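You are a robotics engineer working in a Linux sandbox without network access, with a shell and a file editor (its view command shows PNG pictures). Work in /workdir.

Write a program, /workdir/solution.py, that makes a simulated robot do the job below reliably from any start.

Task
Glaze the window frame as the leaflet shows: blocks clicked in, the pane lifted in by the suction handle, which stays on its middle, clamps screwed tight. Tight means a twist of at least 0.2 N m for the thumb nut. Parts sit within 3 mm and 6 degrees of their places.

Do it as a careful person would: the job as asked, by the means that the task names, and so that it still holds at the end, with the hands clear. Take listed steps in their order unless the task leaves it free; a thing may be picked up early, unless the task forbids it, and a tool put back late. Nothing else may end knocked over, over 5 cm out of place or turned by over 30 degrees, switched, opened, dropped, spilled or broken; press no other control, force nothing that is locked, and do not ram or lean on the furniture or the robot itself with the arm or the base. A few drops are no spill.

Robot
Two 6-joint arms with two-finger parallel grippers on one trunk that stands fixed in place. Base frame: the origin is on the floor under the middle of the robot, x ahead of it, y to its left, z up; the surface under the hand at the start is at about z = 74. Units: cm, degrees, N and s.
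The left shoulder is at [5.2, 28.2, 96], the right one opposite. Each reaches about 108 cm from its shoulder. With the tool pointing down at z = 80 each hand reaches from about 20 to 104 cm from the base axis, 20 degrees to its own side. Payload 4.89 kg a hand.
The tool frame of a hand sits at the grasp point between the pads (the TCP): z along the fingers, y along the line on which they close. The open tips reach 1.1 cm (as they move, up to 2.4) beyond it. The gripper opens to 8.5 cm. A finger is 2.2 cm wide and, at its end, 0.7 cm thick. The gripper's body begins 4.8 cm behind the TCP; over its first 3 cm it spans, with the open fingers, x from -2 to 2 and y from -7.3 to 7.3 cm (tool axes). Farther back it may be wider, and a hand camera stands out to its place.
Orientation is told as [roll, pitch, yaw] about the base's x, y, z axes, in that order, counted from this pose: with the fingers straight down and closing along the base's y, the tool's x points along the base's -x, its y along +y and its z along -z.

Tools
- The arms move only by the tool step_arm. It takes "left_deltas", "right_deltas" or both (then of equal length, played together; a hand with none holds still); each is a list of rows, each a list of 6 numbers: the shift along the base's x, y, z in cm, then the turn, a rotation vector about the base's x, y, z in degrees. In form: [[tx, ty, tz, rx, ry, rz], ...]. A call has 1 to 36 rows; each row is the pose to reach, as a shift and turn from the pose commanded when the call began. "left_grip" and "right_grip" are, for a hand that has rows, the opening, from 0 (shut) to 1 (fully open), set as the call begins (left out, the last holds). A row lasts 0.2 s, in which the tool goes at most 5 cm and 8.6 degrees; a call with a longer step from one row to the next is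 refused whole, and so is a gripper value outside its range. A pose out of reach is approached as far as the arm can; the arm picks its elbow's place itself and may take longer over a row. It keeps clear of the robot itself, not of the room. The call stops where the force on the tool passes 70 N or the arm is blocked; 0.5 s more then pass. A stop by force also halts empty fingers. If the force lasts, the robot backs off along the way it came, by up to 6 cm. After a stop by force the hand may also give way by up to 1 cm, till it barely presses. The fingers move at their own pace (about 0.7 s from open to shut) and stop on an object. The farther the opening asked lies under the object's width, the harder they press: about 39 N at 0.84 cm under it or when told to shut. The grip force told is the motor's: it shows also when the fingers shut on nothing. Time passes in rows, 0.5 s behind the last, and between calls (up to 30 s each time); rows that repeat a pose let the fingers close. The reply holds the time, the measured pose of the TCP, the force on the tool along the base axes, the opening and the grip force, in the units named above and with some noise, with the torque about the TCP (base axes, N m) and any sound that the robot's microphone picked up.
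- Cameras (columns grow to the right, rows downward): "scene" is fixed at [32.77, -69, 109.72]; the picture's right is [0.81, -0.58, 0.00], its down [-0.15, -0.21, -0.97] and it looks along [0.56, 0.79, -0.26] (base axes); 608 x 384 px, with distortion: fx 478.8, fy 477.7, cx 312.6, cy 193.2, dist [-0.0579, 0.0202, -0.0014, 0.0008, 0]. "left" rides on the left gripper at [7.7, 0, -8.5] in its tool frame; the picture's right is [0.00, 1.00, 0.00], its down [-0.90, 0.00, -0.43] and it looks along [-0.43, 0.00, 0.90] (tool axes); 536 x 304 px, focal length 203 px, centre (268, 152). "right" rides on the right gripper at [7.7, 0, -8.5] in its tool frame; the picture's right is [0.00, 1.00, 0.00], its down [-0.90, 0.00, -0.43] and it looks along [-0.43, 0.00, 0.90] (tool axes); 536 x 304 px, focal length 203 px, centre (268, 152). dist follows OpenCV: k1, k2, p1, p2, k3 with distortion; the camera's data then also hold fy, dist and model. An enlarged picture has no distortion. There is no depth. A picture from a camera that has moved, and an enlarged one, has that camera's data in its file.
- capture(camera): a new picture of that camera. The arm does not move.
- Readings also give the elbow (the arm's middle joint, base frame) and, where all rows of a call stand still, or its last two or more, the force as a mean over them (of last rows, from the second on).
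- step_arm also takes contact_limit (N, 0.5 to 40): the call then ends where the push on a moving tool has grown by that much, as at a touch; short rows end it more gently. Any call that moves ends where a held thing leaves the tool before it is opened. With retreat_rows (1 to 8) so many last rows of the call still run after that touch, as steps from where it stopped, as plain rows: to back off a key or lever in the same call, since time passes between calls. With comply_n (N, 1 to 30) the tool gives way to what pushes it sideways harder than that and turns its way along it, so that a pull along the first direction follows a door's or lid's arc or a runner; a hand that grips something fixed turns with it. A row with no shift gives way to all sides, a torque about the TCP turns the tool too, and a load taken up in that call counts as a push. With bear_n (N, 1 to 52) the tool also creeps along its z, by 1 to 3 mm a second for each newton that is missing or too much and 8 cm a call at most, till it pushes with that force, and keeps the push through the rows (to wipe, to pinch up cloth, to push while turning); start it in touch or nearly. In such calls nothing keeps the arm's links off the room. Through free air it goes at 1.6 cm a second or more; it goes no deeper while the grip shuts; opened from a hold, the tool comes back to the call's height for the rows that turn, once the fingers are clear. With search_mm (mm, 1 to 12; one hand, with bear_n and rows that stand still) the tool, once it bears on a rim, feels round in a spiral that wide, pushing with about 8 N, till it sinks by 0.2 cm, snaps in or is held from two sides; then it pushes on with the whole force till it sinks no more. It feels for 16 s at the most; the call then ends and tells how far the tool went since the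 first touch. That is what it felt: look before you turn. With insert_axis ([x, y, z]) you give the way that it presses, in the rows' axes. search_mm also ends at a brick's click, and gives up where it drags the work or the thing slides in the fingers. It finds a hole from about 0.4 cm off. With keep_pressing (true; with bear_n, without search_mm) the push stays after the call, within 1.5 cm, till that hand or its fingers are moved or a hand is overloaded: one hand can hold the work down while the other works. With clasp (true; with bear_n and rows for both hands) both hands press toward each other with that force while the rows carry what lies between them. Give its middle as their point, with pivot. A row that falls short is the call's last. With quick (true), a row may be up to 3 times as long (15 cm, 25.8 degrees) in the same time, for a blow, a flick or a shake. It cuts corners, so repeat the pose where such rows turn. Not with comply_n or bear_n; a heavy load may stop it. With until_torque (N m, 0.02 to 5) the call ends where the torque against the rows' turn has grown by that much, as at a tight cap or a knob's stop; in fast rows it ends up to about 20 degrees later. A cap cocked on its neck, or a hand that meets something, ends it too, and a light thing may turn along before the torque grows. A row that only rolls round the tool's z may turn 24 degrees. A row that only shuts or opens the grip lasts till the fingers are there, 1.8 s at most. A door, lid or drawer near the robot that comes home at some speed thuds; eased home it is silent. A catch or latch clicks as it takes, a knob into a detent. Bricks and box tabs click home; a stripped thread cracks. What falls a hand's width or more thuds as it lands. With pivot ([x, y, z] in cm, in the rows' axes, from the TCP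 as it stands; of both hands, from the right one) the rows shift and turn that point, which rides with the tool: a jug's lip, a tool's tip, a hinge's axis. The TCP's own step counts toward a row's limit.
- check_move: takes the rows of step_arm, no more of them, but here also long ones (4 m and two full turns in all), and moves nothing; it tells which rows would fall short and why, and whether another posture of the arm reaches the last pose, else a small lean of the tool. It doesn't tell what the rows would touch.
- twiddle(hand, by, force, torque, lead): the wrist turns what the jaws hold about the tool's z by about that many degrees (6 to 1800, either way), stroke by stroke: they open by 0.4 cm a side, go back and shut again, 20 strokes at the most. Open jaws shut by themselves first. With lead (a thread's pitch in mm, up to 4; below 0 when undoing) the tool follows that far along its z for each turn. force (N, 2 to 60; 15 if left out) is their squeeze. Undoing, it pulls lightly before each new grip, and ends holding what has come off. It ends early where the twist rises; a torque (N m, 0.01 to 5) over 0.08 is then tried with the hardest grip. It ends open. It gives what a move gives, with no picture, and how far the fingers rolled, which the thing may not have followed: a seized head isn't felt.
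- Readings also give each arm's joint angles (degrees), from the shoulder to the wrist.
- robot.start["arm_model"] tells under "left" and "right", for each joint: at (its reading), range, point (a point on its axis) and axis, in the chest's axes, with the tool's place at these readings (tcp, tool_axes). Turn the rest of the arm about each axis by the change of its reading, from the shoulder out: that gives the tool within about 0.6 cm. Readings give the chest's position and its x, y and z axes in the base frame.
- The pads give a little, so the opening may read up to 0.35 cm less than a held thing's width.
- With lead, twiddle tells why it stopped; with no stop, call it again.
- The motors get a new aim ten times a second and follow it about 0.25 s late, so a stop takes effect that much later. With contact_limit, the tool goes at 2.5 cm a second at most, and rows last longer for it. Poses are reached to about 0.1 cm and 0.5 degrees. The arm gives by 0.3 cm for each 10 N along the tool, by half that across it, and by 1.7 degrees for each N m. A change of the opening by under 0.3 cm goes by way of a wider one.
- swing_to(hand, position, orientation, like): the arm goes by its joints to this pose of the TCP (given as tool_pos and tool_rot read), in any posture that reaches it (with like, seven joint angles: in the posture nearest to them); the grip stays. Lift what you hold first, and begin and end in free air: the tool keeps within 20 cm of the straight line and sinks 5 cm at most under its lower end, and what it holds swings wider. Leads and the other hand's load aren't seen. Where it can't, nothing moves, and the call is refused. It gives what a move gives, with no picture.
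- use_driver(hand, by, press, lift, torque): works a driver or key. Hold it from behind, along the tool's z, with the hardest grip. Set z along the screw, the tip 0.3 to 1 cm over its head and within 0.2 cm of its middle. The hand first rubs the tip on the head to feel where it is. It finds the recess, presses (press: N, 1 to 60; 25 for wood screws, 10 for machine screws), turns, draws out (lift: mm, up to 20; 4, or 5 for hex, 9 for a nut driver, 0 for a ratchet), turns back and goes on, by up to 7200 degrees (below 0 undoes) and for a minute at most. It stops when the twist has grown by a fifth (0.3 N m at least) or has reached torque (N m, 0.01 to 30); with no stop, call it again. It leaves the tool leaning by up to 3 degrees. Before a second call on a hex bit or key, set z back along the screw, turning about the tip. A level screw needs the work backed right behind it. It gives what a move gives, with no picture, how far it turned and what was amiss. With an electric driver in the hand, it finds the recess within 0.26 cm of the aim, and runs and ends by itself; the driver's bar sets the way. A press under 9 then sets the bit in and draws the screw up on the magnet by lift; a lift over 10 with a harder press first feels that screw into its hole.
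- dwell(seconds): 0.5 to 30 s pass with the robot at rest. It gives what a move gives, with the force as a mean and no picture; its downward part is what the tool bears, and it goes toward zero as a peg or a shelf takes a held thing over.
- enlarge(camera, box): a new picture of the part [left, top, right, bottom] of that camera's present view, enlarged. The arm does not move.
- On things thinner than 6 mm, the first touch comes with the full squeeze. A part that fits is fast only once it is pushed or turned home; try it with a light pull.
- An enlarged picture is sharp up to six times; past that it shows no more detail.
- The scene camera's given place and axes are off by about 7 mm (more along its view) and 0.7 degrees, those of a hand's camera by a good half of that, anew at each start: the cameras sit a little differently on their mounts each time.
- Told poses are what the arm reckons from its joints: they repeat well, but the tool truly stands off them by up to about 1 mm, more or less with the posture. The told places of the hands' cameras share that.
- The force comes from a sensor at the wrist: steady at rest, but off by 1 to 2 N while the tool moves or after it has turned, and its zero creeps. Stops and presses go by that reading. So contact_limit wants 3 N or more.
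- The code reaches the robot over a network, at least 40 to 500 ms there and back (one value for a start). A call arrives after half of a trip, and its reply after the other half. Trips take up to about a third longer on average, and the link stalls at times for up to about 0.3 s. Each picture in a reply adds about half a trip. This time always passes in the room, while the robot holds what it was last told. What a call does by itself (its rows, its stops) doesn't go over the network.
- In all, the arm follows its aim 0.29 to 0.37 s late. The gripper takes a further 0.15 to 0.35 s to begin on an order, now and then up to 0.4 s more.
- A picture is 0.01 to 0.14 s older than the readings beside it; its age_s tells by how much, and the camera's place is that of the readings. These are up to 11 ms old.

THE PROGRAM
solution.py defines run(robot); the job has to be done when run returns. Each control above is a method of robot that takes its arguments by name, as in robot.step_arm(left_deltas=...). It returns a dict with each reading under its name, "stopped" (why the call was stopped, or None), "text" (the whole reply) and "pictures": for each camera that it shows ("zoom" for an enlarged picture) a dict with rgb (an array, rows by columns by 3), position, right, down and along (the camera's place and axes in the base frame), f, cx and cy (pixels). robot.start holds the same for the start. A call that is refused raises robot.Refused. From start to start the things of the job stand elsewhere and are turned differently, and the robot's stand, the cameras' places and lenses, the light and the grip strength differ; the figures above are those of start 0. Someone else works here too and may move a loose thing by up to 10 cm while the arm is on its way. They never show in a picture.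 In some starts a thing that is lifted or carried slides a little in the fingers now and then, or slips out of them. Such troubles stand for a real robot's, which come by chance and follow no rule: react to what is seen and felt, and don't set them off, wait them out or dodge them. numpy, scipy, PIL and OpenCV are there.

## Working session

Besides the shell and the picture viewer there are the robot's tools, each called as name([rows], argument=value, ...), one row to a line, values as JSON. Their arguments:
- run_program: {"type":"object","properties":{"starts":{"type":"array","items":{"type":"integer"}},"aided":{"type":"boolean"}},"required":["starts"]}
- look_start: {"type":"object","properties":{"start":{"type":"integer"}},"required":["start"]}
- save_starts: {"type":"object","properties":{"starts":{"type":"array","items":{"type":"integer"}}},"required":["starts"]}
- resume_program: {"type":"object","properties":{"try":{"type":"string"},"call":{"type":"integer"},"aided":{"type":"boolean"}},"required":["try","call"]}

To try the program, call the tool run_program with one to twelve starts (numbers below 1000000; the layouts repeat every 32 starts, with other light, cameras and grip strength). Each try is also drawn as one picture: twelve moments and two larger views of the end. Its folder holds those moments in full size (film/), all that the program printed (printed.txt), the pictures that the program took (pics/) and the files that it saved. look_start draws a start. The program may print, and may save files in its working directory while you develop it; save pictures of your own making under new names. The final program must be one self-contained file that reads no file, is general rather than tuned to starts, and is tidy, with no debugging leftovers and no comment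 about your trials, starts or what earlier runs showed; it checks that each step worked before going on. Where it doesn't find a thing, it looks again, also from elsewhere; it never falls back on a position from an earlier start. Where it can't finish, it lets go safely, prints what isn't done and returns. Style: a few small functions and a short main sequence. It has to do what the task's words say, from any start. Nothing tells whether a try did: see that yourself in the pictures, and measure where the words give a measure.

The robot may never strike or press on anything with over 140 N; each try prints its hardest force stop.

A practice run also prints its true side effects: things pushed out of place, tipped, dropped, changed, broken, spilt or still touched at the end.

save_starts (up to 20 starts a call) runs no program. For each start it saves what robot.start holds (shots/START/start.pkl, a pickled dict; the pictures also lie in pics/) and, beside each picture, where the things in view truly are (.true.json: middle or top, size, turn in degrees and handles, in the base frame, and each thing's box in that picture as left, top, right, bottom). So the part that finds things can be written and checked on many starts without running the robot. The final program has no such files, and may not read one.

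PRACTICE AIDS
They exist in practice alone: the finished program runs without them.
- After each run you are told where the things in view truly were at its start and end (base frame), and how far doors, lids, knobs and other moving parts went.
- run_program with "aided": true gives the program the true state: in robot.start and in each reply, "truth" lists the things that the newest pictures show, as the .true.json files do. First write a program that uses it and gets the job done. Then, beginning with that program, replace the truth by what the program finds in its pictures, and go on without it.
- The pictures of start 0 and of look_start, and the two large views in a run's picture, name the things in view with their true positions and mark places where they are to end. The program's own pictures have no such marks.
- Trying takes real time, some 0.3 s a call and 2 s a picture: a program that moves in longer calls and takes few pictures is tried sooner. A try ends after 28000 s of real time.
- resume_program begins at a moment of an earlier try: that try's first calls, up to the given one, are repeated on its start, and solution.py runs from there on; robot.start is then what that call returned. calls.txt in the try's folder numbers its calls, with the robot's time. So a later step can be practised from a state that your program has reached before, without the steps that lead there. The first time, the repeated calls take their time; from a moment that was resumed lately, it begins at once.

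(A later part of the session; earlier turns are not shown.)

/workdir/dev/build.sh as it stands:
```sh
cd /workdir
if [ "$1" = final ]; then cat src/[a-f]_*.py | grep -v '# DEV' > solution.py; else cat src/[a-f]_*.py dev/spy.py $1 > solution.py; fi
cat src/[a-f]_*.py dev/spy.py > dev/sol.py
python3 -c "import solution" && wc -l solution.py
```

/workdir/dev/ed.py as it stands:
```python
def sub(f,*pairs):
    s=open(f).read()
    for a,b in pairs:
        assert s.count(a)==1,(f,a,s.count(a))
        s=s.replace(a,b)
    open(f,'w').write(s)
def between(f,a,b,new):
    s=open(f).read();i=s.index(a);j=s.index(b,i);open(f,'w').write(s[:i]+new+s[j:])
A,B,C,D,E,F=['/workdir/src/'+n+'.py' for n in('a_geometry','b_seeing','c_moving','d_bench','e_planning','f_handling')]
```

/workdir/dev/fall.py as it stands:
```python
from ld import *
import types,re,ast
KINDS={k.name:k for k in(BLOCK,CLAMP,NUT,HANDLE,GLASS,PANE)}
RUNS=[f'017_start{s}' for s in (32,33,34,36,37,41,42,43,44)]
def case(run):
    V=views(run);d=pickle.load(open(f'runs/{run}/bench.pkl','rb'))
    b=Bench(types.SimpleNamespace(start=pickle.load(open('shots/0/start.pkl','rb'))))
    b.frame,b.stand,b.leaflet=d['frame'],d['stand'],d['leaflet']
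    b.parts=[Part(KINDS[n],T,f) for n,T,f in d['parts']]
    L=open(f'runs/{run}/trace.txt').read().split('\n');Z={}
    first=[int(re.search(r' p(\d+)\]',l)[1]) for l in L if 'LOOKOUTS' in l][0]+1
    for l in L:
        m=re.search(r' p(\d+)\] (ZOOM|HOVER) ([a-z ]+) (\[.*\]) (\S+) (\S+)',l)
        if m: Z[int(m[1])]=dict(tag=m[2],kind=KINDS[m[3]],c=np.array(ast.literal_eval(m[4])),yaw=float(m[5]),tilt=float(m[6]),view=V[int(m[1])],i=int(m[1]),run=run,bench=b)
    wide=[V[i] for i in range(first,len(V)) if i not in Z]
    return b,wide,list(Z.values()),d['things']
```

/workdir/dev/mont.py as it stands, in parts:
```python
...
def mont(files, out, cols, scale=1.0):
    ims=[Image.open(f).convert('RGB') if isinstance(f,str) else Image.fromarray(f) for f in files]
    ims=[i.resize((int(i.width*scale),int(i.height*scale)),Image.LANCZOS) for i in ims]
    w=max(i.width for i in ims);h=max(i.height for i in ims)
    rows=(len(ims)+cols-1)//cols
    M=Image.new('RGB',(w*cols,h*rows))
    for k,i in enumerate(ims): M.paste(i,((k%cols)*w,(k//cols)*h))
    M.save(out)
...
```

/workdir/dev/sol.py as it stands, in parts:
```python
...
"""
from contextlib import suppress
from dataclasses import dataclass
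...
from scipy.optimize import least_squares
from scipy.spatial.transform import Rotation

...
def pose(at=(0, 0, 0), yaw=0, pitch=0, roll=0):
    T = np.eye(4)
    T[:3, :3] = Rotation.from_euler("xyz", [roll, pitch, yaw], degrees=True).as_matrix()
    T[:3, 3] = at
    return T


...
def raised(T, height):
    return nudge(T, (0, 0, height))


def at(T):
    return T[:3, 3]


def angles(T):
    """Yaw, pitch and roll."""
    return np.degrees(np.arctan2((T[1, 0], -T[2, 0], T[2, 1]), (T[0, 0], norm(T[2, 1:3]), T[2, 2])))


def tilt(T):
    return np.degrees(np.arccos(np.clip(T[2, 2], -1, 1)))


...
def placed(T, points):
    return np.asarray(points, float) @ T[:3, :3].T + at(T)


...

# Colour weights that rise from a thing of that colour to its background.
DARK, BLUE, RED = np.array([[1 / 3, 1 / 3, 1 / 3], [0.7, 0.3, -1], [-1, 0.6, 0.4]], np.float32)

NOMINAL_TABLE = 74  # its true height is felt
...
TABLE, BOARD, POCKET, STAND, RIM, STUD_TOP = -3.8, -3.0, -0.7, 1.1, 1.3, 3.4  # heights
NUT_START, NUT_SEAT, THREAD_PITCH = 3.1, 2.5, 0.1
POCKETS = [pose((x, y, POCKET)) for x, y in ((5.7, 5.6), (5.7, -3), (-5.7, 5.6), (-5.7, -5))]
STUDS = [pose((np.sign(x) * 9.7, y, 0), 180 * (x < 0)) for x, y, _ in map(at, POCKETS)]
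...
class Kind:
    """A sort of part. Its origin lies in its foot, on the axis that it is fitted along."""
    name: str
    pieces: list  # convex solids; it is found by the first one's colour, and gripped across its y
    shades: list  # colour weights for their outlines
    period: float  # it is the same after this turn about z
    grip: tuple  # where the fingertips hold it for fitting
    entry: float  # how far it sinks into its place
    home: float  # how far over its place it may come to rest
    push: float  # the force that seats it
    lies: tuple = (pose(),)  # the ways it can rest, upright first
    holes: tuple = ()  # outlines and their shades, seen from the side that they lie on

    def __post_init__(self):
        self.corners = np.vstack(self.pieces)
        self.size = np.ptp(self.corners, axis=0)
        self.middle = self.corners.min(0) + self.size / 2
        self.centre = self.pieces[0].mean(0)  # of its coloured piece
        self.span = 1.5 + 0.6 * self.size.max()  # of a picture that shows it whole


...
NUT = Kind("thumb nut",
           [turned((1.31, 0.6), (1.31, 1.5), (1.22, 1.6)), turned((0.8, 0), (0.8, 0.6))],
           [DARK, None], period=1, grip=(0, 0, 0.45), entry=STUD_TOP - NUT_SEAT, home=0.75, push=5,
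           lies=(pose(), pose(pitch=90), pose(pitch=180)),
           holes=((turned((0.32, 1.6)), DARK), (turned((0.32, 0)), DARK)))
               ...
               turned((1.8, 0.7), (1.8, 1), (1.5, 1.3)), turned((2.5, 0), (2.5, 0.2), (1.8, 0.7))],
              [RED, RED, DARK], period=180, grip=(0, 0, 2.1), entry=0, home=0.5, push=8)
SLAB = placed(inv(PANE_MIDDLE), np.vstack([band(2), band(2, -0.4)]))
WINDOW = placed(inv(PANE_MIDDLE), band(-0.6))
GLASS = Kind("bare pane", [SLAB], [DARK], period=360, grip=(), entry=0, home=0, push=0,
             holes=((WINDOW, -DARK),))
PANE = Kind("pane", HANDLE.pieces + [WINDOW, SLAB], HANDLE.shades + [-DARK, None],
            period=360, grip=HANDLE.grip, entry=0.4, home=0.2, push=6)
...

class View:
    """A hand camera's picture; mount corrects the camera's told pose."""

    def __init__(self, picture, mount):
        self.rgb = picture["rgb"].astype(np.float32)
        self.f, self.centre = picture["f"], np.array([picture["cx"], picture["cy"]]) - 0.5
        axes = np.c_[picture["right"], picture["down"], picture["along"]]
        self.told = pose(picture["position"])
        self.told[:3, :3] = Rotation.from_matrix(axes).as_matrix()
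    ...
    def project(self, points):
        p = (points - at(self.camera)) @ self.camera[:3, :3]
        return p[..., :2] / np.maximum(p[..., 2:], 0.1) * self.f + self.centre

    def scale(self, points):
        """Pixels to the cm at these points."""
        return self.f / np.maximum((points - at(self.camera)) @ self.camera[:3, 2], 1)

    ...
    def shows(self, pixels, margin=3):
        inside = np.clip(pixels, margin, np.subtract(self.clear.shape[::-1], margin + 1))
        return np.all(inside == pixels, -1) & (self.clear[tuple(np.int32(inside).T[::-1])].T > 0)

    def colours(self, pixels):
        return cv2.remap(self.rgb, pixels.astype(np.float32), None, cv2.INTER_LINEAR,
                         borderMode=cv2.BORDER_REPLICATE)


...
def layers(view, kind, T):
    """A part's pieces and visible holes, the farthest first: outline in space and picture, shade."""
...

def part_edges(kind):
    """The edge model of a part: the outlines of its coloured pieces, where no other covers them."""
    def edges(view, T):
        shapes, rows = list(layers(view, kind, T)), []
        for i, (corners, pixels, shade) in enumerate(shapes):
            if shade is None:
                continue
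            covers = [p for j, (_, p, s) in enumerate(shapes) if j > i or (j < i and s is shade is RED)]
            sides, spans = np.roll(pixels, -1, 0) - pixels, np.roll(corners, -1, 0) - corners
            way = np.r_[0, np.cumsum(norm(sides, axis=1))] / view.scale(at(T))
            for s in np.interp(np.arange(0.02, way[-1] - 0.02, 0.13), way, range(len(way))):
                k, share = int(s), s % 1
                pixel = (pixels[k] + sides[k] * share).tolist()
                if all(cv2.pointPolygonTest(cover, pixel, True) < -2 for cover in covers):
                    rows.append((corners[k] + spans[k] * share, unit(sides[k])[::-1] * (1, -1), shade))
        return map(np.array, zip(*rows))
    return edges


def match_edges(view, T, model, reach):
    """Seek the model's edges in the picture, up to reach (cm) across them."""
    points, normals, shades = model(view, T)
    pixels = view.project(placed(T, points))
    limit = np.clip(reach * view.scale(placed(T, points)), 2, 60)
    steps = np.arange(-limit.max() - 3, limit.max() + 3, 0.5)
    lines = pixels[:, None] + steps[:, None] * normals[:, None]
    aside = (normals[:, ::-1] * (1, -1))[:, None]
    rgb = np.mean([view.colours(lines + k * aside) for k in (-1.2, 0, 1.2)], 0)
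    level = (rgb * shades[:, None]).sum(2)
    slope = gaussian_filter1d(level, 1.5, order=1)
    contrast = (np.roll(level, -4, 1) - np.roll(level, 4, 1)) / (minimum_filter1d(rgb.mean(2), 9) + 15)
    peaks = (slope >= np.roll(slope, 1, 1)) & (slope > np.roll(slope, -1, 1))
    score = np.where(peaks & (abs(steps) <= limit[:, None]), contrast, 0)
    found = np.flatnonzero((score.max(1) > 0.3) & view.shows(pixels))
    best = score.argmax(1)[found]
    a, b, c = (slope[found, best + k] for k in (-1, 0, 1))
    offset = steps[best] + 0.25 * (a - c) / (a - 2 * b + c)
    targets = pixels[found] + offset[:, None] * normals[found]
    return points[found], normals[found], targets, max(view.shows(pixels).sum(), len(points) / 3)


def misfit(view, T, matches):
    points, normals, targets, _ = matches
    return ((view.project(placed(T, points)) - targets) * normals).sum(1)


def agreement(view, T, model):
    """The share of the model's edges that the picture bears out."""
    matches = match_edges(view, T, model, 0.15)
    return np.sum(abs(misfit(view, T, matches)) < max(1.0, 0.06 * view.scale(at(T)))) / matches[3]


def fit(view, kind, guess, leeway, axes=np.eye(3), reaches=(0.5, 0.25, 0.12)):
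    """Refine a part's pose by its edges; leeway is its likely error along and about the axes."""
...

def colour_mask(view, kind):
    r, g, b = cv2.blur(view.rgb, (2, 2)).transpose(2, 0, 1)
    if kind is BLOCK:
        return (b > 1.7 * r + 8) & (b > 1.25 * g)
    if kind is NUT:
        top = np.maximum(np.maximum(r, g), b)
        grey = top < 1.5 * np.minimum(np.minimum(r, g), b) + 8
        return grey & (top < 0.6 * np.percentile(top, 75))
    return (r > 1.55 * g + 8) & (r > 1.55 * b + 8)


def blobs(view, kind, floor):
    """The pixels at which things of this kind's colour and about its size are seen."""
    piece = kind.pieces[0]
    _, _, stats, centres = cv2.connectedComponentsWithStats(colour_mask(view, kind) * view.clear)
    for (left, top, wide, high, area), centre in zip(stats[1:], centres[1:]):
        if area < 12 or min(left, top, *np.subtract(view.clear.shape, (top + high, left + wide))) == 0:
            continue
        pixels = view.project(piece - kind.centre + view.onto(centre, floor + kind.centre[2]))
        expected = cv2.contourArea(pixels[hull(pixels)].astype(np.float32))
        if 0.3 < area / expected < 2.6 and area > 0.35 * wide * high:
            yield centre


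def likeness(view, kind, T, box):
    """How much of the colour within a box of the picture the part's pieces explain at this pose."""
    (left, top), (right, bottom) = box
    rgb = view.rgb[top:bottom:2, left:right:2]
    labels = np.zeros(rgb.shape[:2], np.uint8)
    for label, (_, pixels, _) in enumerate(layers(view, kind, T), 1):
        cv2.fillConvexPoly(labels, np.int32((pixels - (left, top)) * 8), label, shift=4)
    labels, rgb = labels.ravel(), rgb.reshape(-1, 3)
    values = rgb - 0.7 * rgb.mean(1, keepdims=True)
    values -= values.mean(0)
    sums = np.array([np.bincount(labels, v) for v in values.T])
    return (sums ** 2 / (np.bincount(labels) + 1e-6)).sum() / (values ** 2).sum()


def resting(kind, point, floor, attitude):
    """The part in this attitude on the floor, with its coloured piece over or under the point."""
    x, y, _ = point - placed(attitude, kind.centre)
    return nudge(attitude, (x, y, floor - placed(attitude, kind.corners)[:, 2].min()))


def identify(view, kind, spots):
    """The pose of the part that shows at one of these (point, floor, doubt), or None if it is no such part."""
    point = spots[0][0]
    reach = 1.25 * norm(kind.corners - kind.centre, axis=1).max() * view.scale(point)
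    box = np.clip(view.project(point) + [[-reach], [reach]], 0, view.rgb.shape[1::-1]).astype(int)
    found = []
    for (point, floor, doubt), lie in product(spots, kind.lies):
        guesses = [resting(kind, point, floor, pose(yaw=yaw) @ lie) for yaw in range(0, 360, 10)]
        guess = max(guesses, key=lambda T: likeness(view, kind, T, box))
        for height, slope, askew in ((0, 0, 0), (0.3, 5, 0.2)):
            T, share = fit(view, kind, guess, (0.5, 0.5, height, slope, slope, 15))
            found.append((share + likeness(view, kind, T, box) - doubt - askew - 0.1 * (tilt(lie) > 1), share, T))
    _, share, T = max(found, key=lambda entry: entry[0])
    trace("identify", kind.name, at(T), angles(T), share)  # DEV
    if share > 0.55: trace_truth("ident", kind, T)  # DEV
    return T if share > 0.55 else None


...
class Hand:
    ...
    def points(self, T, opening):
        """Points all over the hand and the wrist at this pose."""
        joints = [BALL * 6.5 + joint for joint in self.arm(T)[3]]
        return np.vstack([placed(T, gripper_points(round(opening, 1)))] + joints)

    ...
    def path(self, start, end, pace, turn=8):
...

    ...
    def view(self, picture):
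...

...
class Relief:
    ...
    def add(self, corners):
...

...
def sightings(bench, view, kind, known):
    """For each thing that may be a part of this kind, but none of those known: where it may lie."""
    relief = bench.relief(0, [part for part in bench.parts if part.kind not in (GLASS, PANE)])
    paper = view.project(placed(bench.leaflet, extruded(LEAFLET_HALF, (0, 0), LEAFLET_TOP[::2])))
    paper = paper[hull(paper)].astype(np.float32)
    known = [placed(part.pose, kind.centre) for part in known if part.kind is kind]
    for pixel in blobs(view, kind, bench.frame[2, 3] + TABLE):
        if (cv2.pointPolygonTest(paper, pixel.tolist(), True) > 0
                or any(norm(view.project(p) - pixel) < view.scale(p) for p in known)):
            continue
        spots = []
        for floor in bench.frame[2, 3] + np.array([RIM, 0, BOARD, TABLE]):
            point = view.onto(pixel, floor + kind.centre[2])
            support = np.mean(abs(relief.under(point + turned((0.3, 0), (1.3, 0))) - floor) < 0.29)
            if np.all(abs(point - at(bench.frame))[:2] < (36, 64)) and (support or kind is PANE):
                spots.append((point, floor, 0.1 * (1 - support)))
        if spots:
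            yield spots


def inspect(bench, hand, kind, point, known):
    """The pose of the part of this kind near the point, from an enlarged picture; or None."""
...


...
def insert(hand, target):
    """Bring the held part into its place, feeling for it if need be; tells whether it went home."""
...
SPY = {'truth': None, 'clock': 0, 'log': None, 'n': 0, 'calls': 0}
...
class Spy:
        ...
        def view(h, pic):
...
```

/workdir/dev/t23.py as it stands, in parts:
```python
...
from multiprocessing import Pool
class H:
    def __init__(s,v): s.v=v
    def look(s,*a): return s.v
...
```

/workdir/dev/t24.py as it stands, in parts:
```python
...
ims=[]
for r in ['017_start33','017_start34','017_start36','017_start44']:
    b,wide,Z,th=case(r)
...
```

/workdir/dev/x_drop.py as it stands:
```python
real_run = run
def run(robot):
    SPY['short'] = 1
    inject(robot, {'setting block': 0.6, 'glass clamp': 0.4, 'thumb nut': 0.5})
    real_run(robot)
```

View /workdir/tmp/m.png

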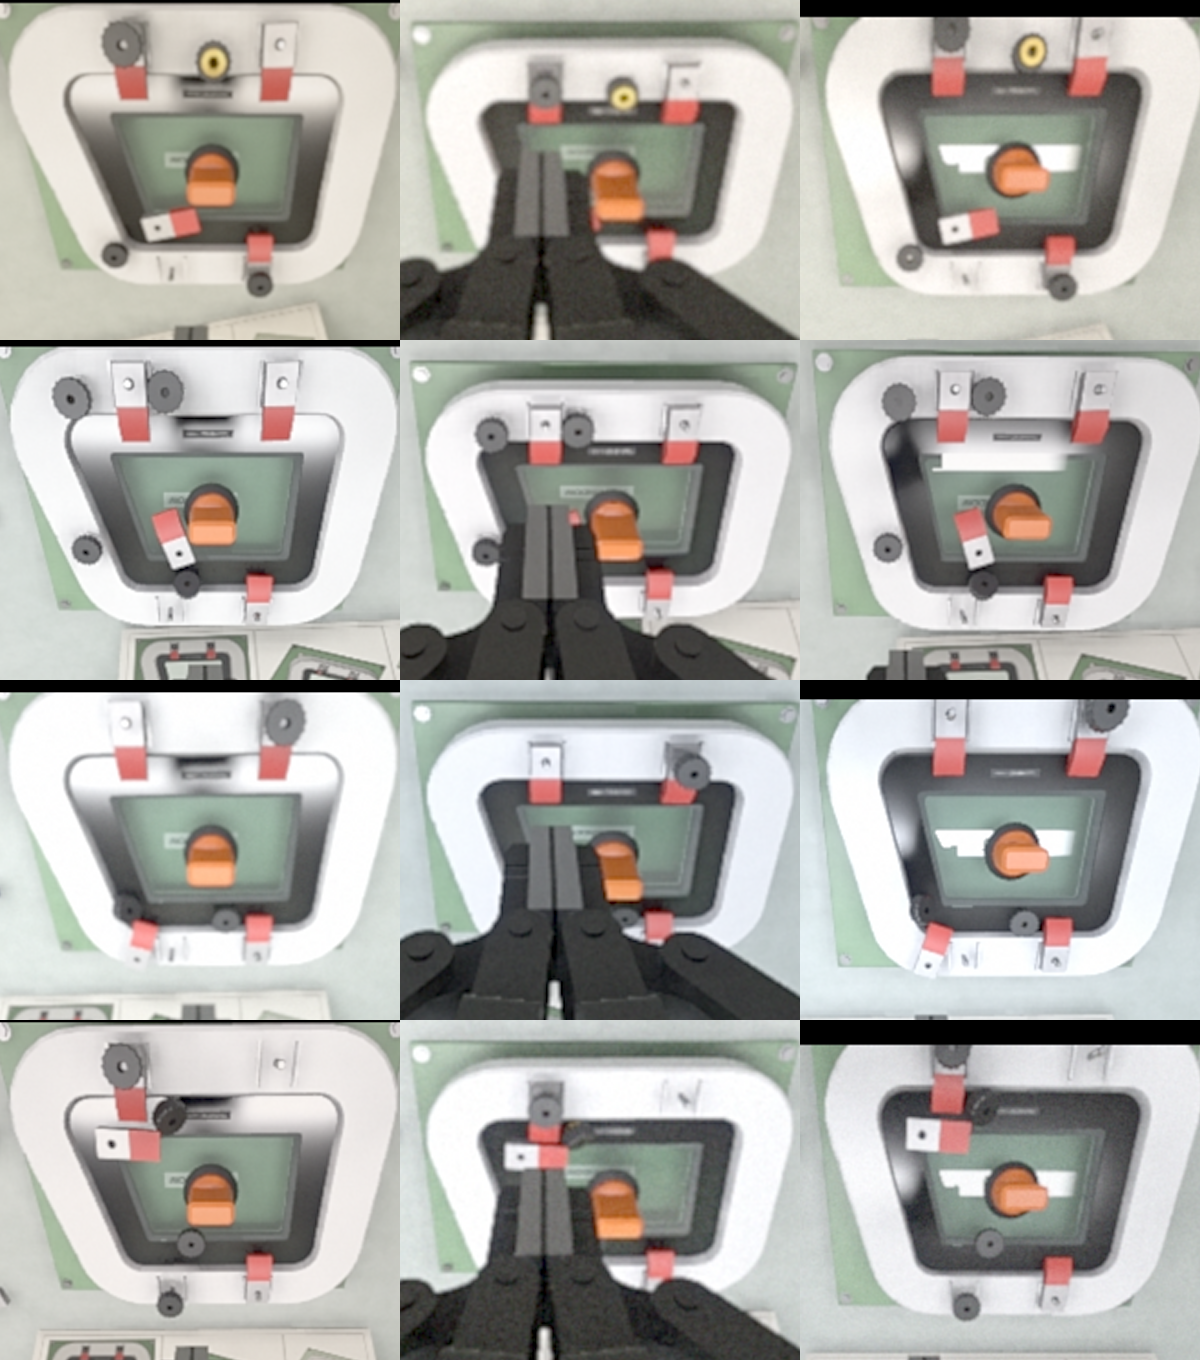

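```bash
cd /workdir && python3 - <<'E'
import sys;sys.path.insert(0,'dev')
from ed import *
sub(A,('from scipy.spatial','from scipy.signal import fftconvolve\nfrom scipy.spatial'),
('''# Colour weights that rise from a thing of that colour to its background.
DARK, BLUE, RED = np.array([[1 / 3, 1 / 3, 1 / 3], [0.7, 0.3, -1], [-1, 0.6, 0.4]], np.float32)
''','''# Shades: colour weights that rise from a thing to its background, and how much a fall counts instead.
DARK, LIGHT, GREY = (0.33, 0.33, 0.33, -1), (-0.33, -0.33, -0.33, -1), (0.33, 0.33, 0.33, 1)
BLUE, RED = (0.7, 0.3, -1, -1), (-1, 0.6, 0.4, -1)
'''),
('[DARK, None], period=1,','[GREY, None], period=1,'),('((WINDOW, -DARK),)','((WINDOW, LIGHT),)'),('[-DARK, None]','[LIGHT, None]'),
('[RED, RED, DARK]','[RED, RED, GREY]'),
('    shades: list  # colour weights for their outlines\n','    shades: list  # of their outlines\n'))
sub(B,('''    level = (rgb * shades[:, None]).sum(2)
''','''    level = (rgb * shades[:, None, :3]).sum(2)
'''),
('''    peaks = (slope >=''','''    slope, contrast = (np.maximum(rise, -rise * shades[:, 3:]) for rise in (slope, contrast))
    peaks = (slope >='''),
('''def likeness(''','''def discs(view, middle):
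    """The pixels at which round things like a nut's head are seen near a point, on any background."""
    cell = 0.1
    steps = np.arange(-15, 15, cell)
    pixels = view.project(np.dstack(np.meshgrid(steps, steps, 0, indexing="ij")) + middle)
    rgb = cv2.blur(view.colours(pixels), (3, 3))
    slope = np.tensordot((1, 1j), np.gradient(np.log(rgb.mean(2) + 15)), 1) * view.shows(pixels)
    spokes = np.add.outer(np.arange(-15, 16), np.arange(-15, 16) * 1j) * cell
    edge, inside = abs(abs(spokes) - 1.27) < 0.1, abs(abs(spokes) - 1) < 0.08
    score = fftconvolve(slope ** 2 / (abs(slope) ** 2 + 0.001),
                        edge * np.exp(-2j * np.angle(spokes)) / edge.sum(), "same").real
    score *= fftconvolve(colour_mask(rgb, NUT), inside / inside.sum(), "same")
    return pixels[(score > 0.35) & (score == cv2.dilate(score, np.ones((21, 21))))]


def likeness('''),
('''def colour_mask(view, kind):
    r, g, b = cv2.blur(view.rgb, (2, 2))''','''def colour_mask(rgb, kind):
    r, g, b = cv2.blur(rgb, (2, 2))'''),
('colour_mask(view, kind) * view.clear','colour_mask(view.rgb, kind) * view.clear'))
sub(D,('''    for pixel in blobs(view, kind, bench.frame[2, 3] + TABLE):
''','''    pixels = list(blobs(view, kind, bench.frame[2, 3] + TABLE / 2))
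    if kind is NUT:
        pixels += list(discs(view, at(raised(bench.frame, RIM + NUT.size[2]))))
    for pixel in pixels:
'''),('np.array([RIM, 0, BOARD, TABLE])','FLOORS'),('< 0.29)','< 0.35)'))
sub(A,('POCKETS = [','FLOORS = np.array([NUT_START, RIM, 0, BOARD, TABLE])  # what a loose part may lie on\nPOCKETS = ['))
E
sh dev/build.sh dev/x_drop.py; sed -i 's/^class H:/sol.FLOORS=np.array([NUT_START,RIM,.2,BOARD,TABLE])\nclass H:/' dev/t23.py
export OMP_NUM_THREADS=1; time python3 dev/t23.py nut clamp handle
```

```text
1194 solution.py
32 clamp [ 4.7 -2.4  1. ]     t0    *0.2/0     -       -       -    *0.2/0  *0.2/0  |H   -    108
32 clamp [-2.3 -3.3  1. ]     t0    *0.3/0  *  -    *0.2/0     -    *0.2/0  |H 0.2/0  109
32 nut   [-9.6 -5.   3.9]     t0    *0.1/0  *0.2/0  *0.3/7  *0.2/0  *0.1/0  |H 0.1/0  110
32 nut   [-8.7 -0.3  2.1]     t180  *0.2/180 *  -    *0.1/180 *  -    *1.1/167 |H 0.1/180 111
32 nut   [9.8 5.6 3.9]        t0    *0.2/0  *  -    *0.1/0  *0.2/0  *0.5/90 *0.4/1  |H   -    112
32 nut   [ 11.9 -12.7  -2.2]  t180   0.6/0     -    *  -       -    *0.5/73 *0.6/67 |H   -    113
   glass clamp: 0 false candidates
   FALSE thumb nut [10.6  6.5  1.3] t0
   thumb nut: 44 false candidates
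33 clamp [ 4.7 -2.8  1. ]     t180     -       -       -       -     0.3/180  0.2/180 |H 0.2/0  90
33 clamp [-8.4  5.7  1.9]     t0    *  -    *  -    *0.1/0  *  -     0.1/0  |H 0.0/0  91
33 nut   [-9.7 -5.   3.9]     t0    *0.1/0  *  -    *1.8/0  *0.1/0  |H 0.1/0  92
33 nut   [9.7 5.6 3.9]        t0    *0.1/0  *  -    *0.1/0  *0.1/0  *0.1/0  *0.1/0  |H   -    93
33 nut   [ 7.5 -8.3  2.1]     t0    *0.1/0  *0.3/0  *0.1/0  *0.2/0  *0.1/0  *0.1/0  |H 0.1/0  94
33 nut   [-8.6  1.   2.1]     t180  *0.1/180    -    *0.1/180 *  -    *  -    |H 0.2/180 95
   glass clamp: 0 false candidates
   thumb nut: 28 false candidates
34 clamp [-8.4  5.6  1.9]     t0    *  -    *  -    *0.1/0  *  -    *2.0/20 |H 0.1/0  93
34 clamp [ 2.3 -2.4  1. ]     t0    *0.3/0     -    *  -       -       -    *0.2/0  |H   -    94
34 nut   [  2.8 -10.1   2.1]  t0    *0.1/0  *0.1/0  *0.1/0  *  -    *0.0/0  *  -    *0.1/0  |H 0.1/0  95
34 nut   [-9.2 -2.5  2.1]     t0    *  -    *  -    *0.0/180 *0.1/0  *0.1/0  |H 0.1/0  96
34 nut   [ 7.  -1.3  1.5]     t48   *  -    *  -    *0.5/0  *  -    *0.6/0  *0.5/0  |H   -    97
34 nut   [-8.8 -9.1  2.1]     t0    *  -    *  -    *0.0/0  *0.1/0  *0.0/0  |H 0.1/0  98
   glass clamp: 0 false candidates
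   thumb nut: 41 false candidates
36 clamp [ 9.  -6.1  1.9]     t0    *1.6/0  *5.2/180 *2.6/180 *2.7/180 *  -    *2.3/0  |H 2.6/180 96
36 clamp [-8.4  5.6  1.9]     t0       -       -    *0.1/0     -       -    |H 0.7/19 97
36 nut   [-21.6  -9.1  -3. ]  t0       -       -       -    |H   -    98
36 nut   [6.3 2.4 1.2]        t0    *0.3/0  *0.2/0  *0.2/0  *0.3/0  *0.2/0  *0.2/0  |H 0.2/0  99
36 nut   [ 5.1 -7.2  1.5]     t46      -    *0.2/90 *0.5/0  *  -    *  -    *  -    |H   -    100
36 nut   [-9.7  5.6  3.9]     t0    *0.0/0  *  -    *1.8/0  *0.0/0  |H   -    101
   glass clamp: 1 false candidates
   thumb nut: 39 false candidates
37 handle [ 1.3 29.1  3.7]     t0    *0.3/0  *  -    *0.2/0  *  -    *  -    |H 0.3/0  72
   suction handle: 4 false candidates
41 handle [ 4.1 31.8  3.7]     t0    *  -    *  -    *  -    *  -       -    |H 0.2/0  74
   suction handle: 8 false candidates
42 clamp [6.3 2.7 1.6]        t13      -     1.5/0   0.9/0     -       -       -    |H   -    114
42 clamp [ 2.8 -3.9  1.5]     t90   *  -       -    *0.3/90    -       -    *  -    |H 0.3/90 115
42 nut   [-9.7 -4.9  3.9]     t0    *0.1/0  *  -    *0.1/0  *0.0/0  |H   -    116
42 nut   [-5.5  5.8  1.2]     t180  *  -    *  -    *0.2/180 *0.2/180 *0.2/180 |H   -    117
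42 nut   [9.7 5.7 3.9]        t0    *0.1/0  *  -    *0.1/0  *  -    *  -    *0.1/0  |H 0.1/0  118
42 nut   [ 2.  -7.6  1.7]     t156  *  -       -    *0.8/0     -    *0.2/162 |H   -    119
   glass clamp: 1 false candidates
   thumb nut: 47 false candidates
43 clamp [-19.8  13.   -2.7]  t90   *  -    *0.1/90 *  -    |H   -    95
43 clamp [ 10.9 -15.2  -2.4]  t0    *1.1/0  *  -    *0.2/0     -    *  -    *0.9/0  |H 0.2/0  96
43 nut   [  3.8 -11.2   2.1]  t0    *0.2/0  *0.3/0  *0.2/0  *0.2/0  *0.1/0  |H 0.2/0  97
43 nut   [-19.6   8.7  -3. ]  t0    *0.5/180 *0.1/0  *  -    |H 0.1/0  98
43 nut   [ 9.6 -0.4  2.6]     t90   *0.5/90 *0.3/90 *0.4/90 *0.3/90 *0.2/17 *0.4/90 |H 0.4/90 99
43 nut   [ -2.6 -36.5  -3. ]  t0    *0.2/0  *0.3/0  *0.2/0  *0.2/0  |H 0.1/0  100
   glass clamp: 0 false candidates
   thumb nut: 29 false candidates
44 clamp [ 14.3 -25.8  -3.2]  t0     0.2/0  *0.1/0  *0.1/0  *0.1/0  |H 0.1/0  90
44 clamp [-4.2 -5.7  1. ]     t180     -    *  -    *1.6/13    -    *  -    |H 0.3/180 91
44 nut   [ 9.7 -2.9  3.9]     t0    *0.2/0  *0.1/0  *0.1/0  *  -    *0.5/1  *0.1/0  |H 0.1/0  92
44 nut   [ 4.4 -0.8  1.2]     t0    *0.2/0  *0.2/0  *0.2/0  *0.2/0  *0.3/0  *0.2/0  |H 0.2/0  93
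44 nut   [-6.4 -2.3  1.5]     t45    5.0/0  *  -    *  -    *  -    *  -    |H   -    94
44 nut   [-9.7 -4.9  3.9]     t0    *0.1/0  *0.1/0  *1.0/5  *0.1/0  |H 0.0/0  95
   glass clamp: 0 false candidates
   thumb nut: 32 false candidates
real	3m8.783s
user	5m27.094s
sys	0m1.872s
```

```bash
cd /workdir && cat > dev/t25.py <<'E'
from t23 import *
sol.SPY['echo']=1;ims=[];C={}
for a in sys.argv[1:]:
    r,i=a.split('/');r='017_start'+r
    if r not in C: C[r]=case(r)
    b,wide,Z,th=C[r];b.parts=[p for p in b.parts if p.fitted or p.kind is GLASS]
    z=[z for z in Z if z['i']==int(i)][0];v=z['view'];k=z['kind']
    S=list(sightings(b,v,k,b.parts));print(a,z['c'],len(list(blobs(v,k,b.frame[2,3]+TABLE/2))),[[(round(f-b.frame[2,3],1),round(d,2)) for p,f,d in s] for s in S],end=' ')
    T=inspect(b,H(v),k,z['c'],b.parts)
    if not S: print()
    im=(255*(v.rgb/255)**.7).astype(np.uint8)
    cs,_=cv2.findContours(np.uint8(colour_mask(v.rgb,k)*v.clear),cv2.RETR_LIST,1);cv2.drawContours(im,cs,-1,(0,255,255),1)
    if T is not None:
        for _,p,_ in layers(v,k,T): cv2.polylines(im,[np.int32(p)],1,(0,255,0))
    ims.append(cv2.putText(im,a,(3,24),0,.9,(255,255,0),2))
mont(ims,'tmp/m.png',4,.75)
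E
python3 dev/t25.py 32/108 32/112 32/113 33/93 33/90 34/94 34/97 36/96 36/98 36/101 42/114 42/116 42/117 42/119 43/95 44/94
```

```text
[0s c0 p0]   . l [61.81, 25.36, 101.77] [0.0, 0.0, 0.0] F [0.0, 0.0, 0.0] T [0.0, 0.0, 0.0] w 8.51 0.1  
[0s c0 p0]   . r [62.21, -28.9, 110.71] [0.0, -0.1, 0.1] F [0.0, 0.0, 0.0] T [0.0, 0.0, 0.0] w 8.51 0.2  
32/108 [85.1  7.6 78.8] 1 [[(0.2, 0.0)]] [0s c0 p0] identify glass clamp [82.83 10.43 78.  ] [128.69  -0.     0.  ] 0.52
32/112 [90.2 15.6 81.7] 0 [] 
32/113 [92.3 -2.7 75.6] 0 [] 
[0s c0 p0]   . l [61.81, 25.36, 101.77] [0.0, 0.0, 0.0] F [0.0, 0.0, 0.0] T [0.0, 0.0, 0.0] w 8.51 0.1  
[0s c0 p0]   . r [62.21, -28.9, 110.71] [0.0, -0.1, 0.1] F [0.0, 0.0, 0.0] T [0.0, 0.0, 0.0] w 8.51 0.2  
33/93 [90.2  5.6 81.7] 1 [[(3.1, 0.1), (1.3, 0.01), (-3.0, 0.06), (-3.8, 0.08)], [(0.2, 0.0)]] [0s c0 p0] identify thumb nut [90.63  7.32 80.4 ] [-65.15  90.     0.  ] 0.36
33/90 [85.2 -2.8 78.8] 1 [[(0.2, 0.0)]] [0s c0 p0] identify glass clamp [85.43 -4.13 77.99] [-76.85  -0.     0.  ] 0.74
[0s c0 p0]   . l [61.81, 25.36, 101.77] [0.0, 0.0, 0.0] F [0.0, 0.0, 0.0] T [0.0, 0.0, 0.0] w 8.51 0.1  
[0s c0 p0]   . r [62.21, -28.9, 110.71] [0.0, -0.1, 0.1] F [0.0, 0.0, 0.0] T [0.0, 0.0, 0.0] w 8.51 0.2  
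34/94 [87.8 -2.4 78.8] 1 [[(0.2, 0.0)]] [0s c0 p0] identify glass clamp [86.08 -0.33 77.99] [101.96  -0.     0.  ] 0.45
34/97 [92.5 -1.3 79.3] 0 [] 
[0s c0 p0]   . l [61.81, 25.36, 101.77] [0.0, 0.0, 0.0] F [0.0, 0.0, 0.0] T [0.0, 0.0, 0.0] w 8.51 0.1  
[0s c0 p0]   . r [62.21, -28.9, 110.71] [0.0, -0.1, 0.1] F [0.0, 0.0, 0.0] T [0.0, 0.0, 0.0] w 8.51 0.2  
36/96 [89.5 -6.1 79.7] 1 [[(1.3, 0.04), (0.2, 0.06)]] [0s c0 p0] identify glass clamp [85.79 -4.85 80.32] [161.11  -0.   180.  ] 0.63
36/98 [58.9 -9.1 74.8] 0 [] 
36/101 [70.8  5.6 81.7] 0 [[(3.1, 0.08), (1.3, 0.03)]] [0s c0 p0] identify thumb nut [70.99  4.5  82.23] [100.39  90.     0.  ] 0.47
[0s c0 p0]   . l [61.81, 25.36, 101.77] [0.0, 0.0, 0.0] F [0.0, 0.0, 0.0] T [0.0, 0.0, 0.0] w 8.51 0.1  
[0s c0 p0]   . r [62.21, -28.9, 110.71] [0.0, -0.1, 0.1] F [0.0, 0.0, 0.0] T [0.0, 0.0, 0.0] w 8.51 0.2  
42/114 [86.8  2.6 79.4] 1 [[(0.2, 0.0)]] [0s c0 p0] identify glass clamp [88.83  7.3  79.07] [ 56.36  -0.   -90.  ] 0.28
42/116 [70.8 -5.  81.7] 0 [[(3.1, 0.08), (1.3, 0.03), (0.2, 0.1)], [(1.3, 0.08), (0.2, 0.01)]] [0s c0 p0] identify thumb nut [72.08 -4.7  80.38] [-165.2   90.     0. ] 0.36
42/117 [75.   5.7 79. ] 0 [] 
42/119 [82.5 -7.7 79.5] 0 [[(0.2, 0.0)], [(1.3, 0.1), (0.2, 0.0)]] [0s c0 p0] identify thumb nut [81.6  -8.33 79.28] [28.52 90.    0.  ] 0.43
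[0s c0 p0]   . l [61.81, 25.36, 101.77] [0.0, 0.0, 0.0] F [0.0, 0.0, 0.0] T [0.0, 0.0, 0.0] w 8.51 0.1  
[0s c0 p0]   . r [62.21, -28.9, 110.71] [0.0, -0.1, 0.1] F [0.0, 0.0, 0.0] T [0.0, 0.0, 0.0] w 8.51 0.2  
43/95 [60.8  8.1 75.1] 1 [[(-3.8, 0.0)]] [0s c0 p0] identify glass clamp [64.23  7.01 75.12] [-13.28  -0.    90.  ] 0.38
[0s c0 p0]   . l [61.81, 25.36, 101.77] [0.0, 0.0, 0.0] F [0.0, 0.0, 0.0] T [0.0, 0.0, 0.0] w 8.51 0.1  
[0s c0 p0]   . r [62.21, -28.9, 110.71] [0.0, -0.1, 0.1] F [0.0, 0.0, 0.0] T [0.0, 0.0, 0.0] w 8.51 0.2  
44/94 [74.1 -2.4 79.3] 0 [[(3.1, 0.06), (1.3, 0.01), (-3.0, 0.08)], [(1.3, 0.1), (0.2, 0.01)]] [0s c0 p0] identify thumb nut [74.22 -2.19 78.03] [ 9.78 -0.    0.  ] 0.36
```

View /workdir/tmp/m.png

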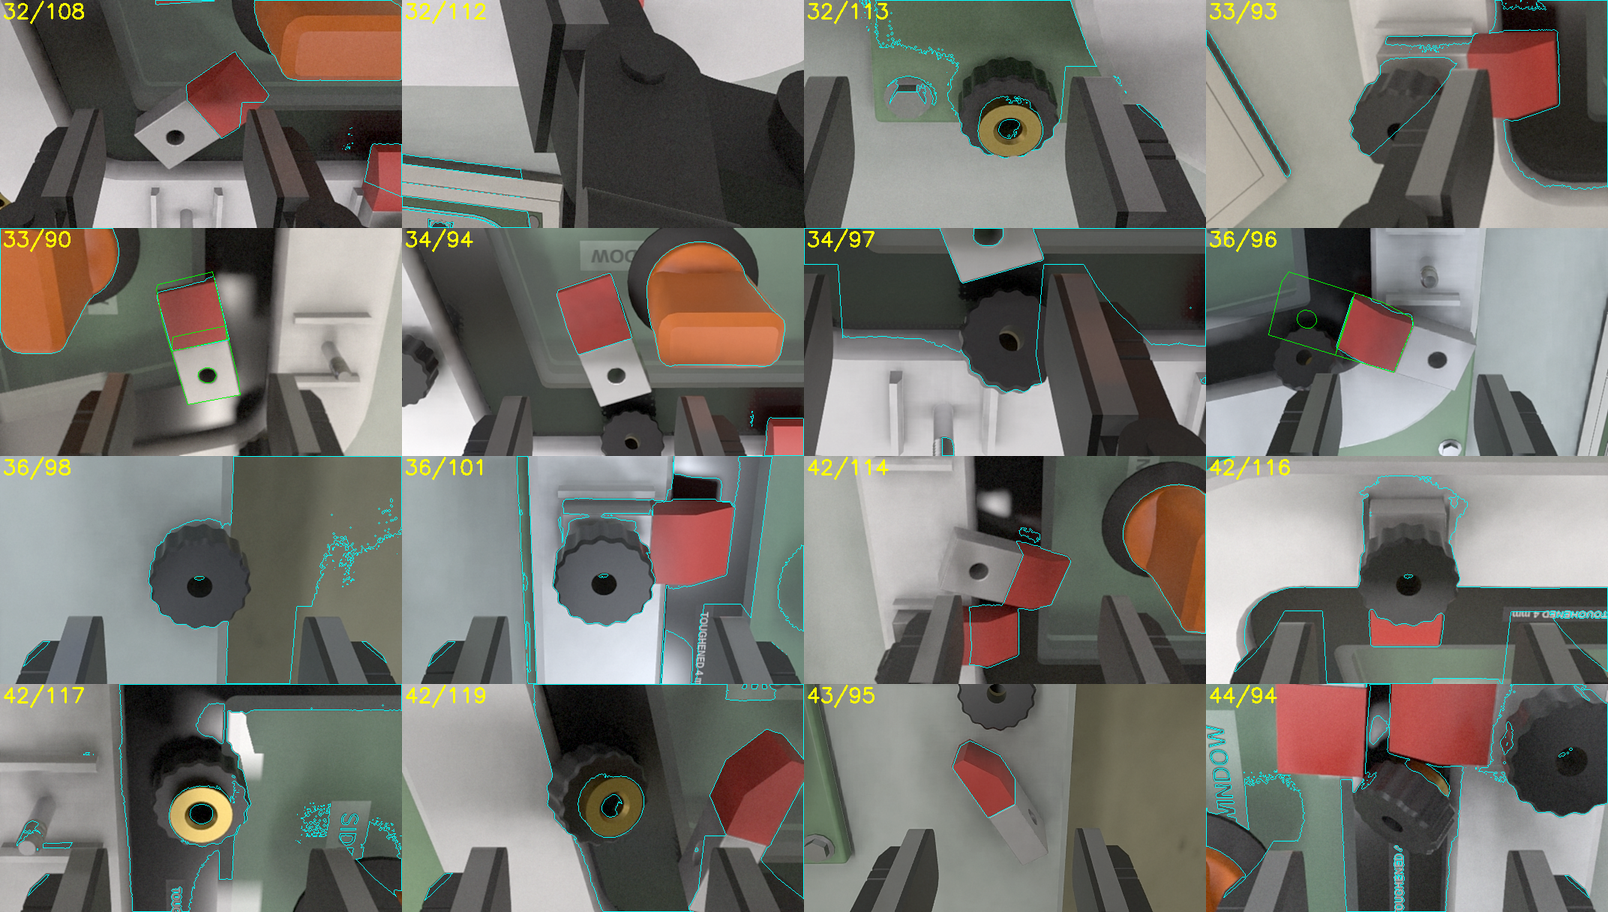

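```bash
cd /workdir && python3 - <<'E'
import sys;sys.path.insert(0,'dev')
from ed import *
sub(B,('''def part_edges(kind):
    """The edge model of a part: the outlines of its coloured pieces, where no other covers them."""''',
'''def part_edges(kind, faint=None):
    """The edge model of a part: its pieces' uncovered outlines; faint is the shade of those that have none."""'''),
('''            if shade is None:
                continue
''','''            shade = shade or faint
'''),
('if all(cv2.pointPolygonTest(cover','if shade and all(cv2.pointPolygonTest(cover'),
('''    return points[found], normals[found], targets, max(view.shows(pixels).sum(), len(points) / 3)
''','''    count = max(view.shows(pixels).sum(), len(points) / 3)
    clarity = np.tanh(4 * score.max(1)) @ view.shows(pixels) / count
    return Matches(points[found], normals[found], targets, count, clarity)
'''),
('''    points, normals, targets, _ = matches
    return ((view.project(placed(T, points)) - targets) * normals).sum(1)''',
'''    return ((view.project(placed(T, matches.points)) - matches.targets) * matches.normals).sum(1)'''),
('/ matches[3]','/ matches.count'),
('class View:','Matches = namedtuple("Matches", "points normals targets count clarity")\n\n\nclass View:'))
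sub(A,('from contextlib','from collections import namedtuple\nfrom contextlib'))
between(B,'def discs(','def resting(','''def discs(view, middle, half):
    """The pixels at which round things like a nut's head are seen near a point, the roundest first."""
    cell = 0.1
    xs, ys = (np.arange(-h, h, cell) for h in half)
    pixels = view.project(np.dstack(np.meshgrid(xs, ys, 0, indexing="ij")) + middle)
    rgb = cv2.blur(view.colours(pixels), (3, 3))
    slope = np.tensordot((1, 1j), np.gradient(np.log(rgb.mean(2) + 15)), 1) * view.shows(pixels)
    slope = slope ** 2 / (abs(slope) ** 2 + 0.001)  # alike for a lighter and a darker background
    spokes = np.add.outer(np.arange(-16, 17), np.arange(-16, 17) * 1j) * cell

    def ring_mean(image, radius, weights=1):
        ring = abs(abs(spokes) - radius) < cell
        return fftconvolve(image, ring * weights / ring.sum(), "same").real

    score = np.max([ring_mean(slope, r, np.exp(-2j * np.angle(spokes))) for r in (1.2, 1.3, 1.4)], 0)
    score *= ring_mean(colour_mask(rgb, NUT), 1)
    peaks = (score > DISC) & (score == cv2.dilate(score, np.ones((21, 21))))
    SPY['disc'] = np.sort(score[peaks])[::-1]  # DEV
    return pixels[peaks][np.argsort(-score[peaks])]


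def likeness(view, kind, T, mask, reach):
    """How well the picture and its colour mask bear out all of a part near this pose, from 0 to 2."""
    face = np.zeros_like(view.clear)
    for _, pixels, shade in layers(view, kind, T):
        cv2.fillConvexPoly(face, np.int32(pixels), int(shade is kind.shades[0]))
    return cv2.mean(mask, face * view.clear)[0] + match_edges(view, T, part_edges(kind, GREY), reach).clarity


''')
between(B,'    point = spots[0][0]\n','    _, share, T = max(found','''    mask, found = np.uint8(colour_mask(view.rgb, kind)), []
    for (point, floor, doubt), lie in product(spots, kind.lies):
        yaws = range(0, kind.period if abs(lie[2, 2]) > 0.5 else 360, 12)
        guess = max((resting(kind, point, floor, pose(yaw=yaw) @ lie) for yaw in yaws),
                    key=lambda T: likeness(view, kind, T, mask, 0.25))
        for height, slope, askew in ((0, 0, 0), (0.3, 5, 0.2)):
            T, share = fit(view, kind, guess, (0.5, 0.5, height, slope, slope, 15))
            odds = share + likeness(view, kind, T, mask, 0.08) - doubt - askew - 0.1 * (tilt(lie) > 1)
            found.append((odds, share, T))
''')
sub(B,('    _, share, T = max(found','    odds, share, T = max(found'),('angles(T), share)  # DEV','angles(T), share, odds); SPY["odds"] = share, odds  # DEV'),('def discs(','DISC = 0.3  # DEV\ndef discs('))
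E
sh dev/build.sh dev/x_drop.py; cat > dev/t26.py <<'E'
from t23 import *
def one(r):
    b,wide,Z,th=case(r);T={};Fs=[];t0=time.time()
    for w in wide:
        P=discs(w,at(b.frame),(36,64));S=sol.SPY['disc']
        nuts=[t for t in w.truth if 'nut' in t['name'] and w.shows(w.project(np.array([t['centre']])),10)[0]]
        used=set()
        for t in nuts:
            c=np.array(t['centre']);i=[i for i,p in enumerate(P) if norm(w.project(c)-p)<1.0*w.scale(c)];used|=set(i)
            T.setdefault((tuple((c-at(b.frame)).round()),t['tilt']),[]).append(round(S[i[0]],2) if i else 0)
        Fs.append([round(S[i],2) for i in range(len(P)) if i not in used][:3])
    return f'{r} {(time.time()-t0)/7:.1f}s false {Fs}\n'+'\n'.join(f'   {k} {v}' for k,v in T.items())
if __name__=='__main__':
    with Pool(2) as P: print('\n'.join(P.map(one,RUNS)))
E
python3 dev/t26.py
```

```text
1198 solution.py
017_start32 0.5s false [[0.47, 0.46, 0.44], [0.49, 0.48, 0.44], [0.41, 0.38, 0.37], [0.47, 0.38, 0.38], [0.44, 0.42, 0.41], [0.45, 0.45, 0.41], [0.45, 0.43, 0.41]]
   ((-10.0, -5.0, 4.0), 0) [0.56, 0.72, 0.66, 0.58, 0.73]
   ((-9.0, -0.0, 2.0), 180) [0.41, 0.41, 0.51, 0.47, 0.44]
   ((10.0, 6.0, 4.0), 0) [0.76, 0.54, 0.79, 0.8, 0.73, 0.79]
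   ((12.0, -13.0, -2.0), 180) [0.47, 0, 0.4, 0, 0.5, 0.52]
017_start33 0.5s false [[0.51, 0.46, 0.45], [0.48, 0.45, 0.43], [0.41, 0.38, 0.37], [0.49, 0.41, 0.4], [0.46, 0.46, 0.43], [0.48, 0.48, 0.43], [0.54, 0.51, 0.47]]
   ((-10.0, -5.0, 4.0), 0) [0.62, 0.71, 0.67, 0.59]
   ((10.0, 6.0, 4.0), 0) [0.72, 0.35, 0.79, 0.79, 0.72, 0.79]
   ((8.0, -8.0, 2.0), 0) [0.82, 0.75, 0.89, 0.8, 0.89, 0.84]
   ((-9.0, 1.0, 2.0), 180) [0.38, 0.34, 0.34, 0.38, 0.38]
017_start34 0.5s false [[0.47, 0.47, 0.46], [0.43, 0.43, 0.43], [0.57, 0.53, 0.44], [0.68, 0.67, 0.53], [0.46, 0.45, 0.44], [0.46, 0.45, 0.41], [0.55, 0.48, 0.46]]
   ((3.0, -10.0, 2.0), 0) [0.71, 0.82, 0.92, 0.62, 0.86, 0.68, 0.95]
   ((-9.0, -3.0, 2.0), 0) [0.76, 0.73, 0.79, 0.71, 0.82]
   ((7.0, -1.0, 2.0), 48) [0.5, 0.58, 0.75, 0.52, 0.66, 0.73]
   ((-9.0, -9.0, 2.0), 0) [0.75, 0.82, 0.82, 0.75, 0.84]
017_start36 0.5s false [[0.5, 0.48, 0.45], [0.46, 0.45, 0.44], [0.4, 0.38, 0.37], [0.5, 0.44, 0.4], [0.46, 0.43, 0.42], [0.45, 0.4, 0.4], [0.45, 0.43, 0.4]]
   ((-22.0, -9.0, -3.0), 0) [0.7, 0.8, 0.7]
   ((6.0, 2.0, 1.0), 0) [0.79, 0.7, 0.75, 0.75, 0.79, 0.78]
   ((5.0, -7.0, 1.0), 46) [0.39, 0.52, 0.59, 0.51, 0.47, 0.44]
   ((-10.0, 6.0, 4.0), 0) [0.65, 0.64, 0.71, 0.67]
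017_start37 0.5s false [[0.45, 0.44, 0.44], [0.41, 0.4, 0.38], [0.4, 0.4, 0.4], [0.44, 0.43, 0.42], [0.46, 0.44, 0.38], [0.39, 0.38, 0.38], [0.5, 0.45, 0.39]]
   ((-10.0, -45.0, -3.0), 0) [0.89, 0.77, 0.75]
   ((-4.0, -37.0, -3.0), 0) [0.92, 0.76, 0.82, 0.82]
   ((-19.0, -34.0, -3.0), 0) [0.91, 0.83]
   ((17.0, -17.0, -3.0), 0) [0.78, 0.9, 0.81, 0.89, 0.5]
017_start41 0.4s false [[0.45, 0.39, 0.39], [0.42, 0.41, 0.4], [0.38, 0.37, 0.36], [0.39, 0.39, 0.38], [0.46, 0.39, 0.38], [0.41, 0.38, 0.38], [0.43, 0.37, 0.35]]
   ((-14.0, -36.0, -3.0), 0) [0.9, 0.78]
   ((-9.0, -51.0, -3.0), 0) [0.83, 0.78]
   ((-15.0, -18.0, -3.0), 0) [0.9, 0.76, 0.9]
   ((14.0, -18.0, -3.0), 0) [0.85, 0.84, 0.83, 0.84, 0.91]
017_start42 0.5s false [[0.52, 0.48, 0.47], [0.49, 0.48, 0.48], [0.41, 0.39, 0.39], [0.42, 0.42, 0.39], [0.45, 0.45, 0.42], [0.45, 0.42, 0.39], [0.43, 0.41, 0.39]]
   ((-10.0, -5.0, 4.0), 0) [0.67, 0.72, 0.69, 0.59]
   ((-6.0, 6.0, 1.0), 180) [0.41, 0.43, 0.47, 0.41, 0.47]
   ((10.0, 6.0, 4.0), 0) [0.75, 0.52, 0.79, 0.74, 0.73, 0.82]
   ((2.0, -8.0, 2.0), 156) [0, 0.32, 0.39, 0, 0.42]
017_start43 0.5s false [[0.45, 0.4, 0.39], [0.46, 0.45, 0.44], [0.39, 0.37, 0.35], [0.52, 0.43, 0.41], [0.48, 0.38, 0.37], [0.42, 0.39, 0.39], [0.44, 0.37, 0.37]]
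   ((4.0, -11.0, 2.0), 0) [0.79, 0.82, 0.8, 0.77, 0.9]
   ((-20.0, 9.0, -3.0), 0) [0.72, 0.89, 0.92]
   ((10.0, -0.0, 3.0), 90) [0.63, 0.58, 0.9, 0.35, 0.76, 0.79]
   ((-3.0, -36.0, -3.0), 0) [0.92, 0.8, 0.82, 0.81]
017_start44 0.3s false [[0.49, 0.45, 0.44], [0.5, 0.44, 0.38], [0.38, 0.37, 0.36], [0.53, 0.4, 0.37], [0.46, 0.45, 0.42], [0.45, 0.42, 0.41], [0.48, 0.46, 0.42]]
   ((10.0, -3.0, 4.0), 0) [0.77, 0.81, 0.81, 0.76, 0.78, 0.86]
   ((4.0, -1.0, 1.0), 0) [0.74, 0.58, 0.9, 0.79, 0.85, 0.82]
   ((-6.0, -2.0, 1.0), 45) [0, 0.41, 0.68, 0.43, 0.64]
   ((-10.0, -5.0, 4.0), 0) [0.61, 0.76, 0.66, 0.55]
```

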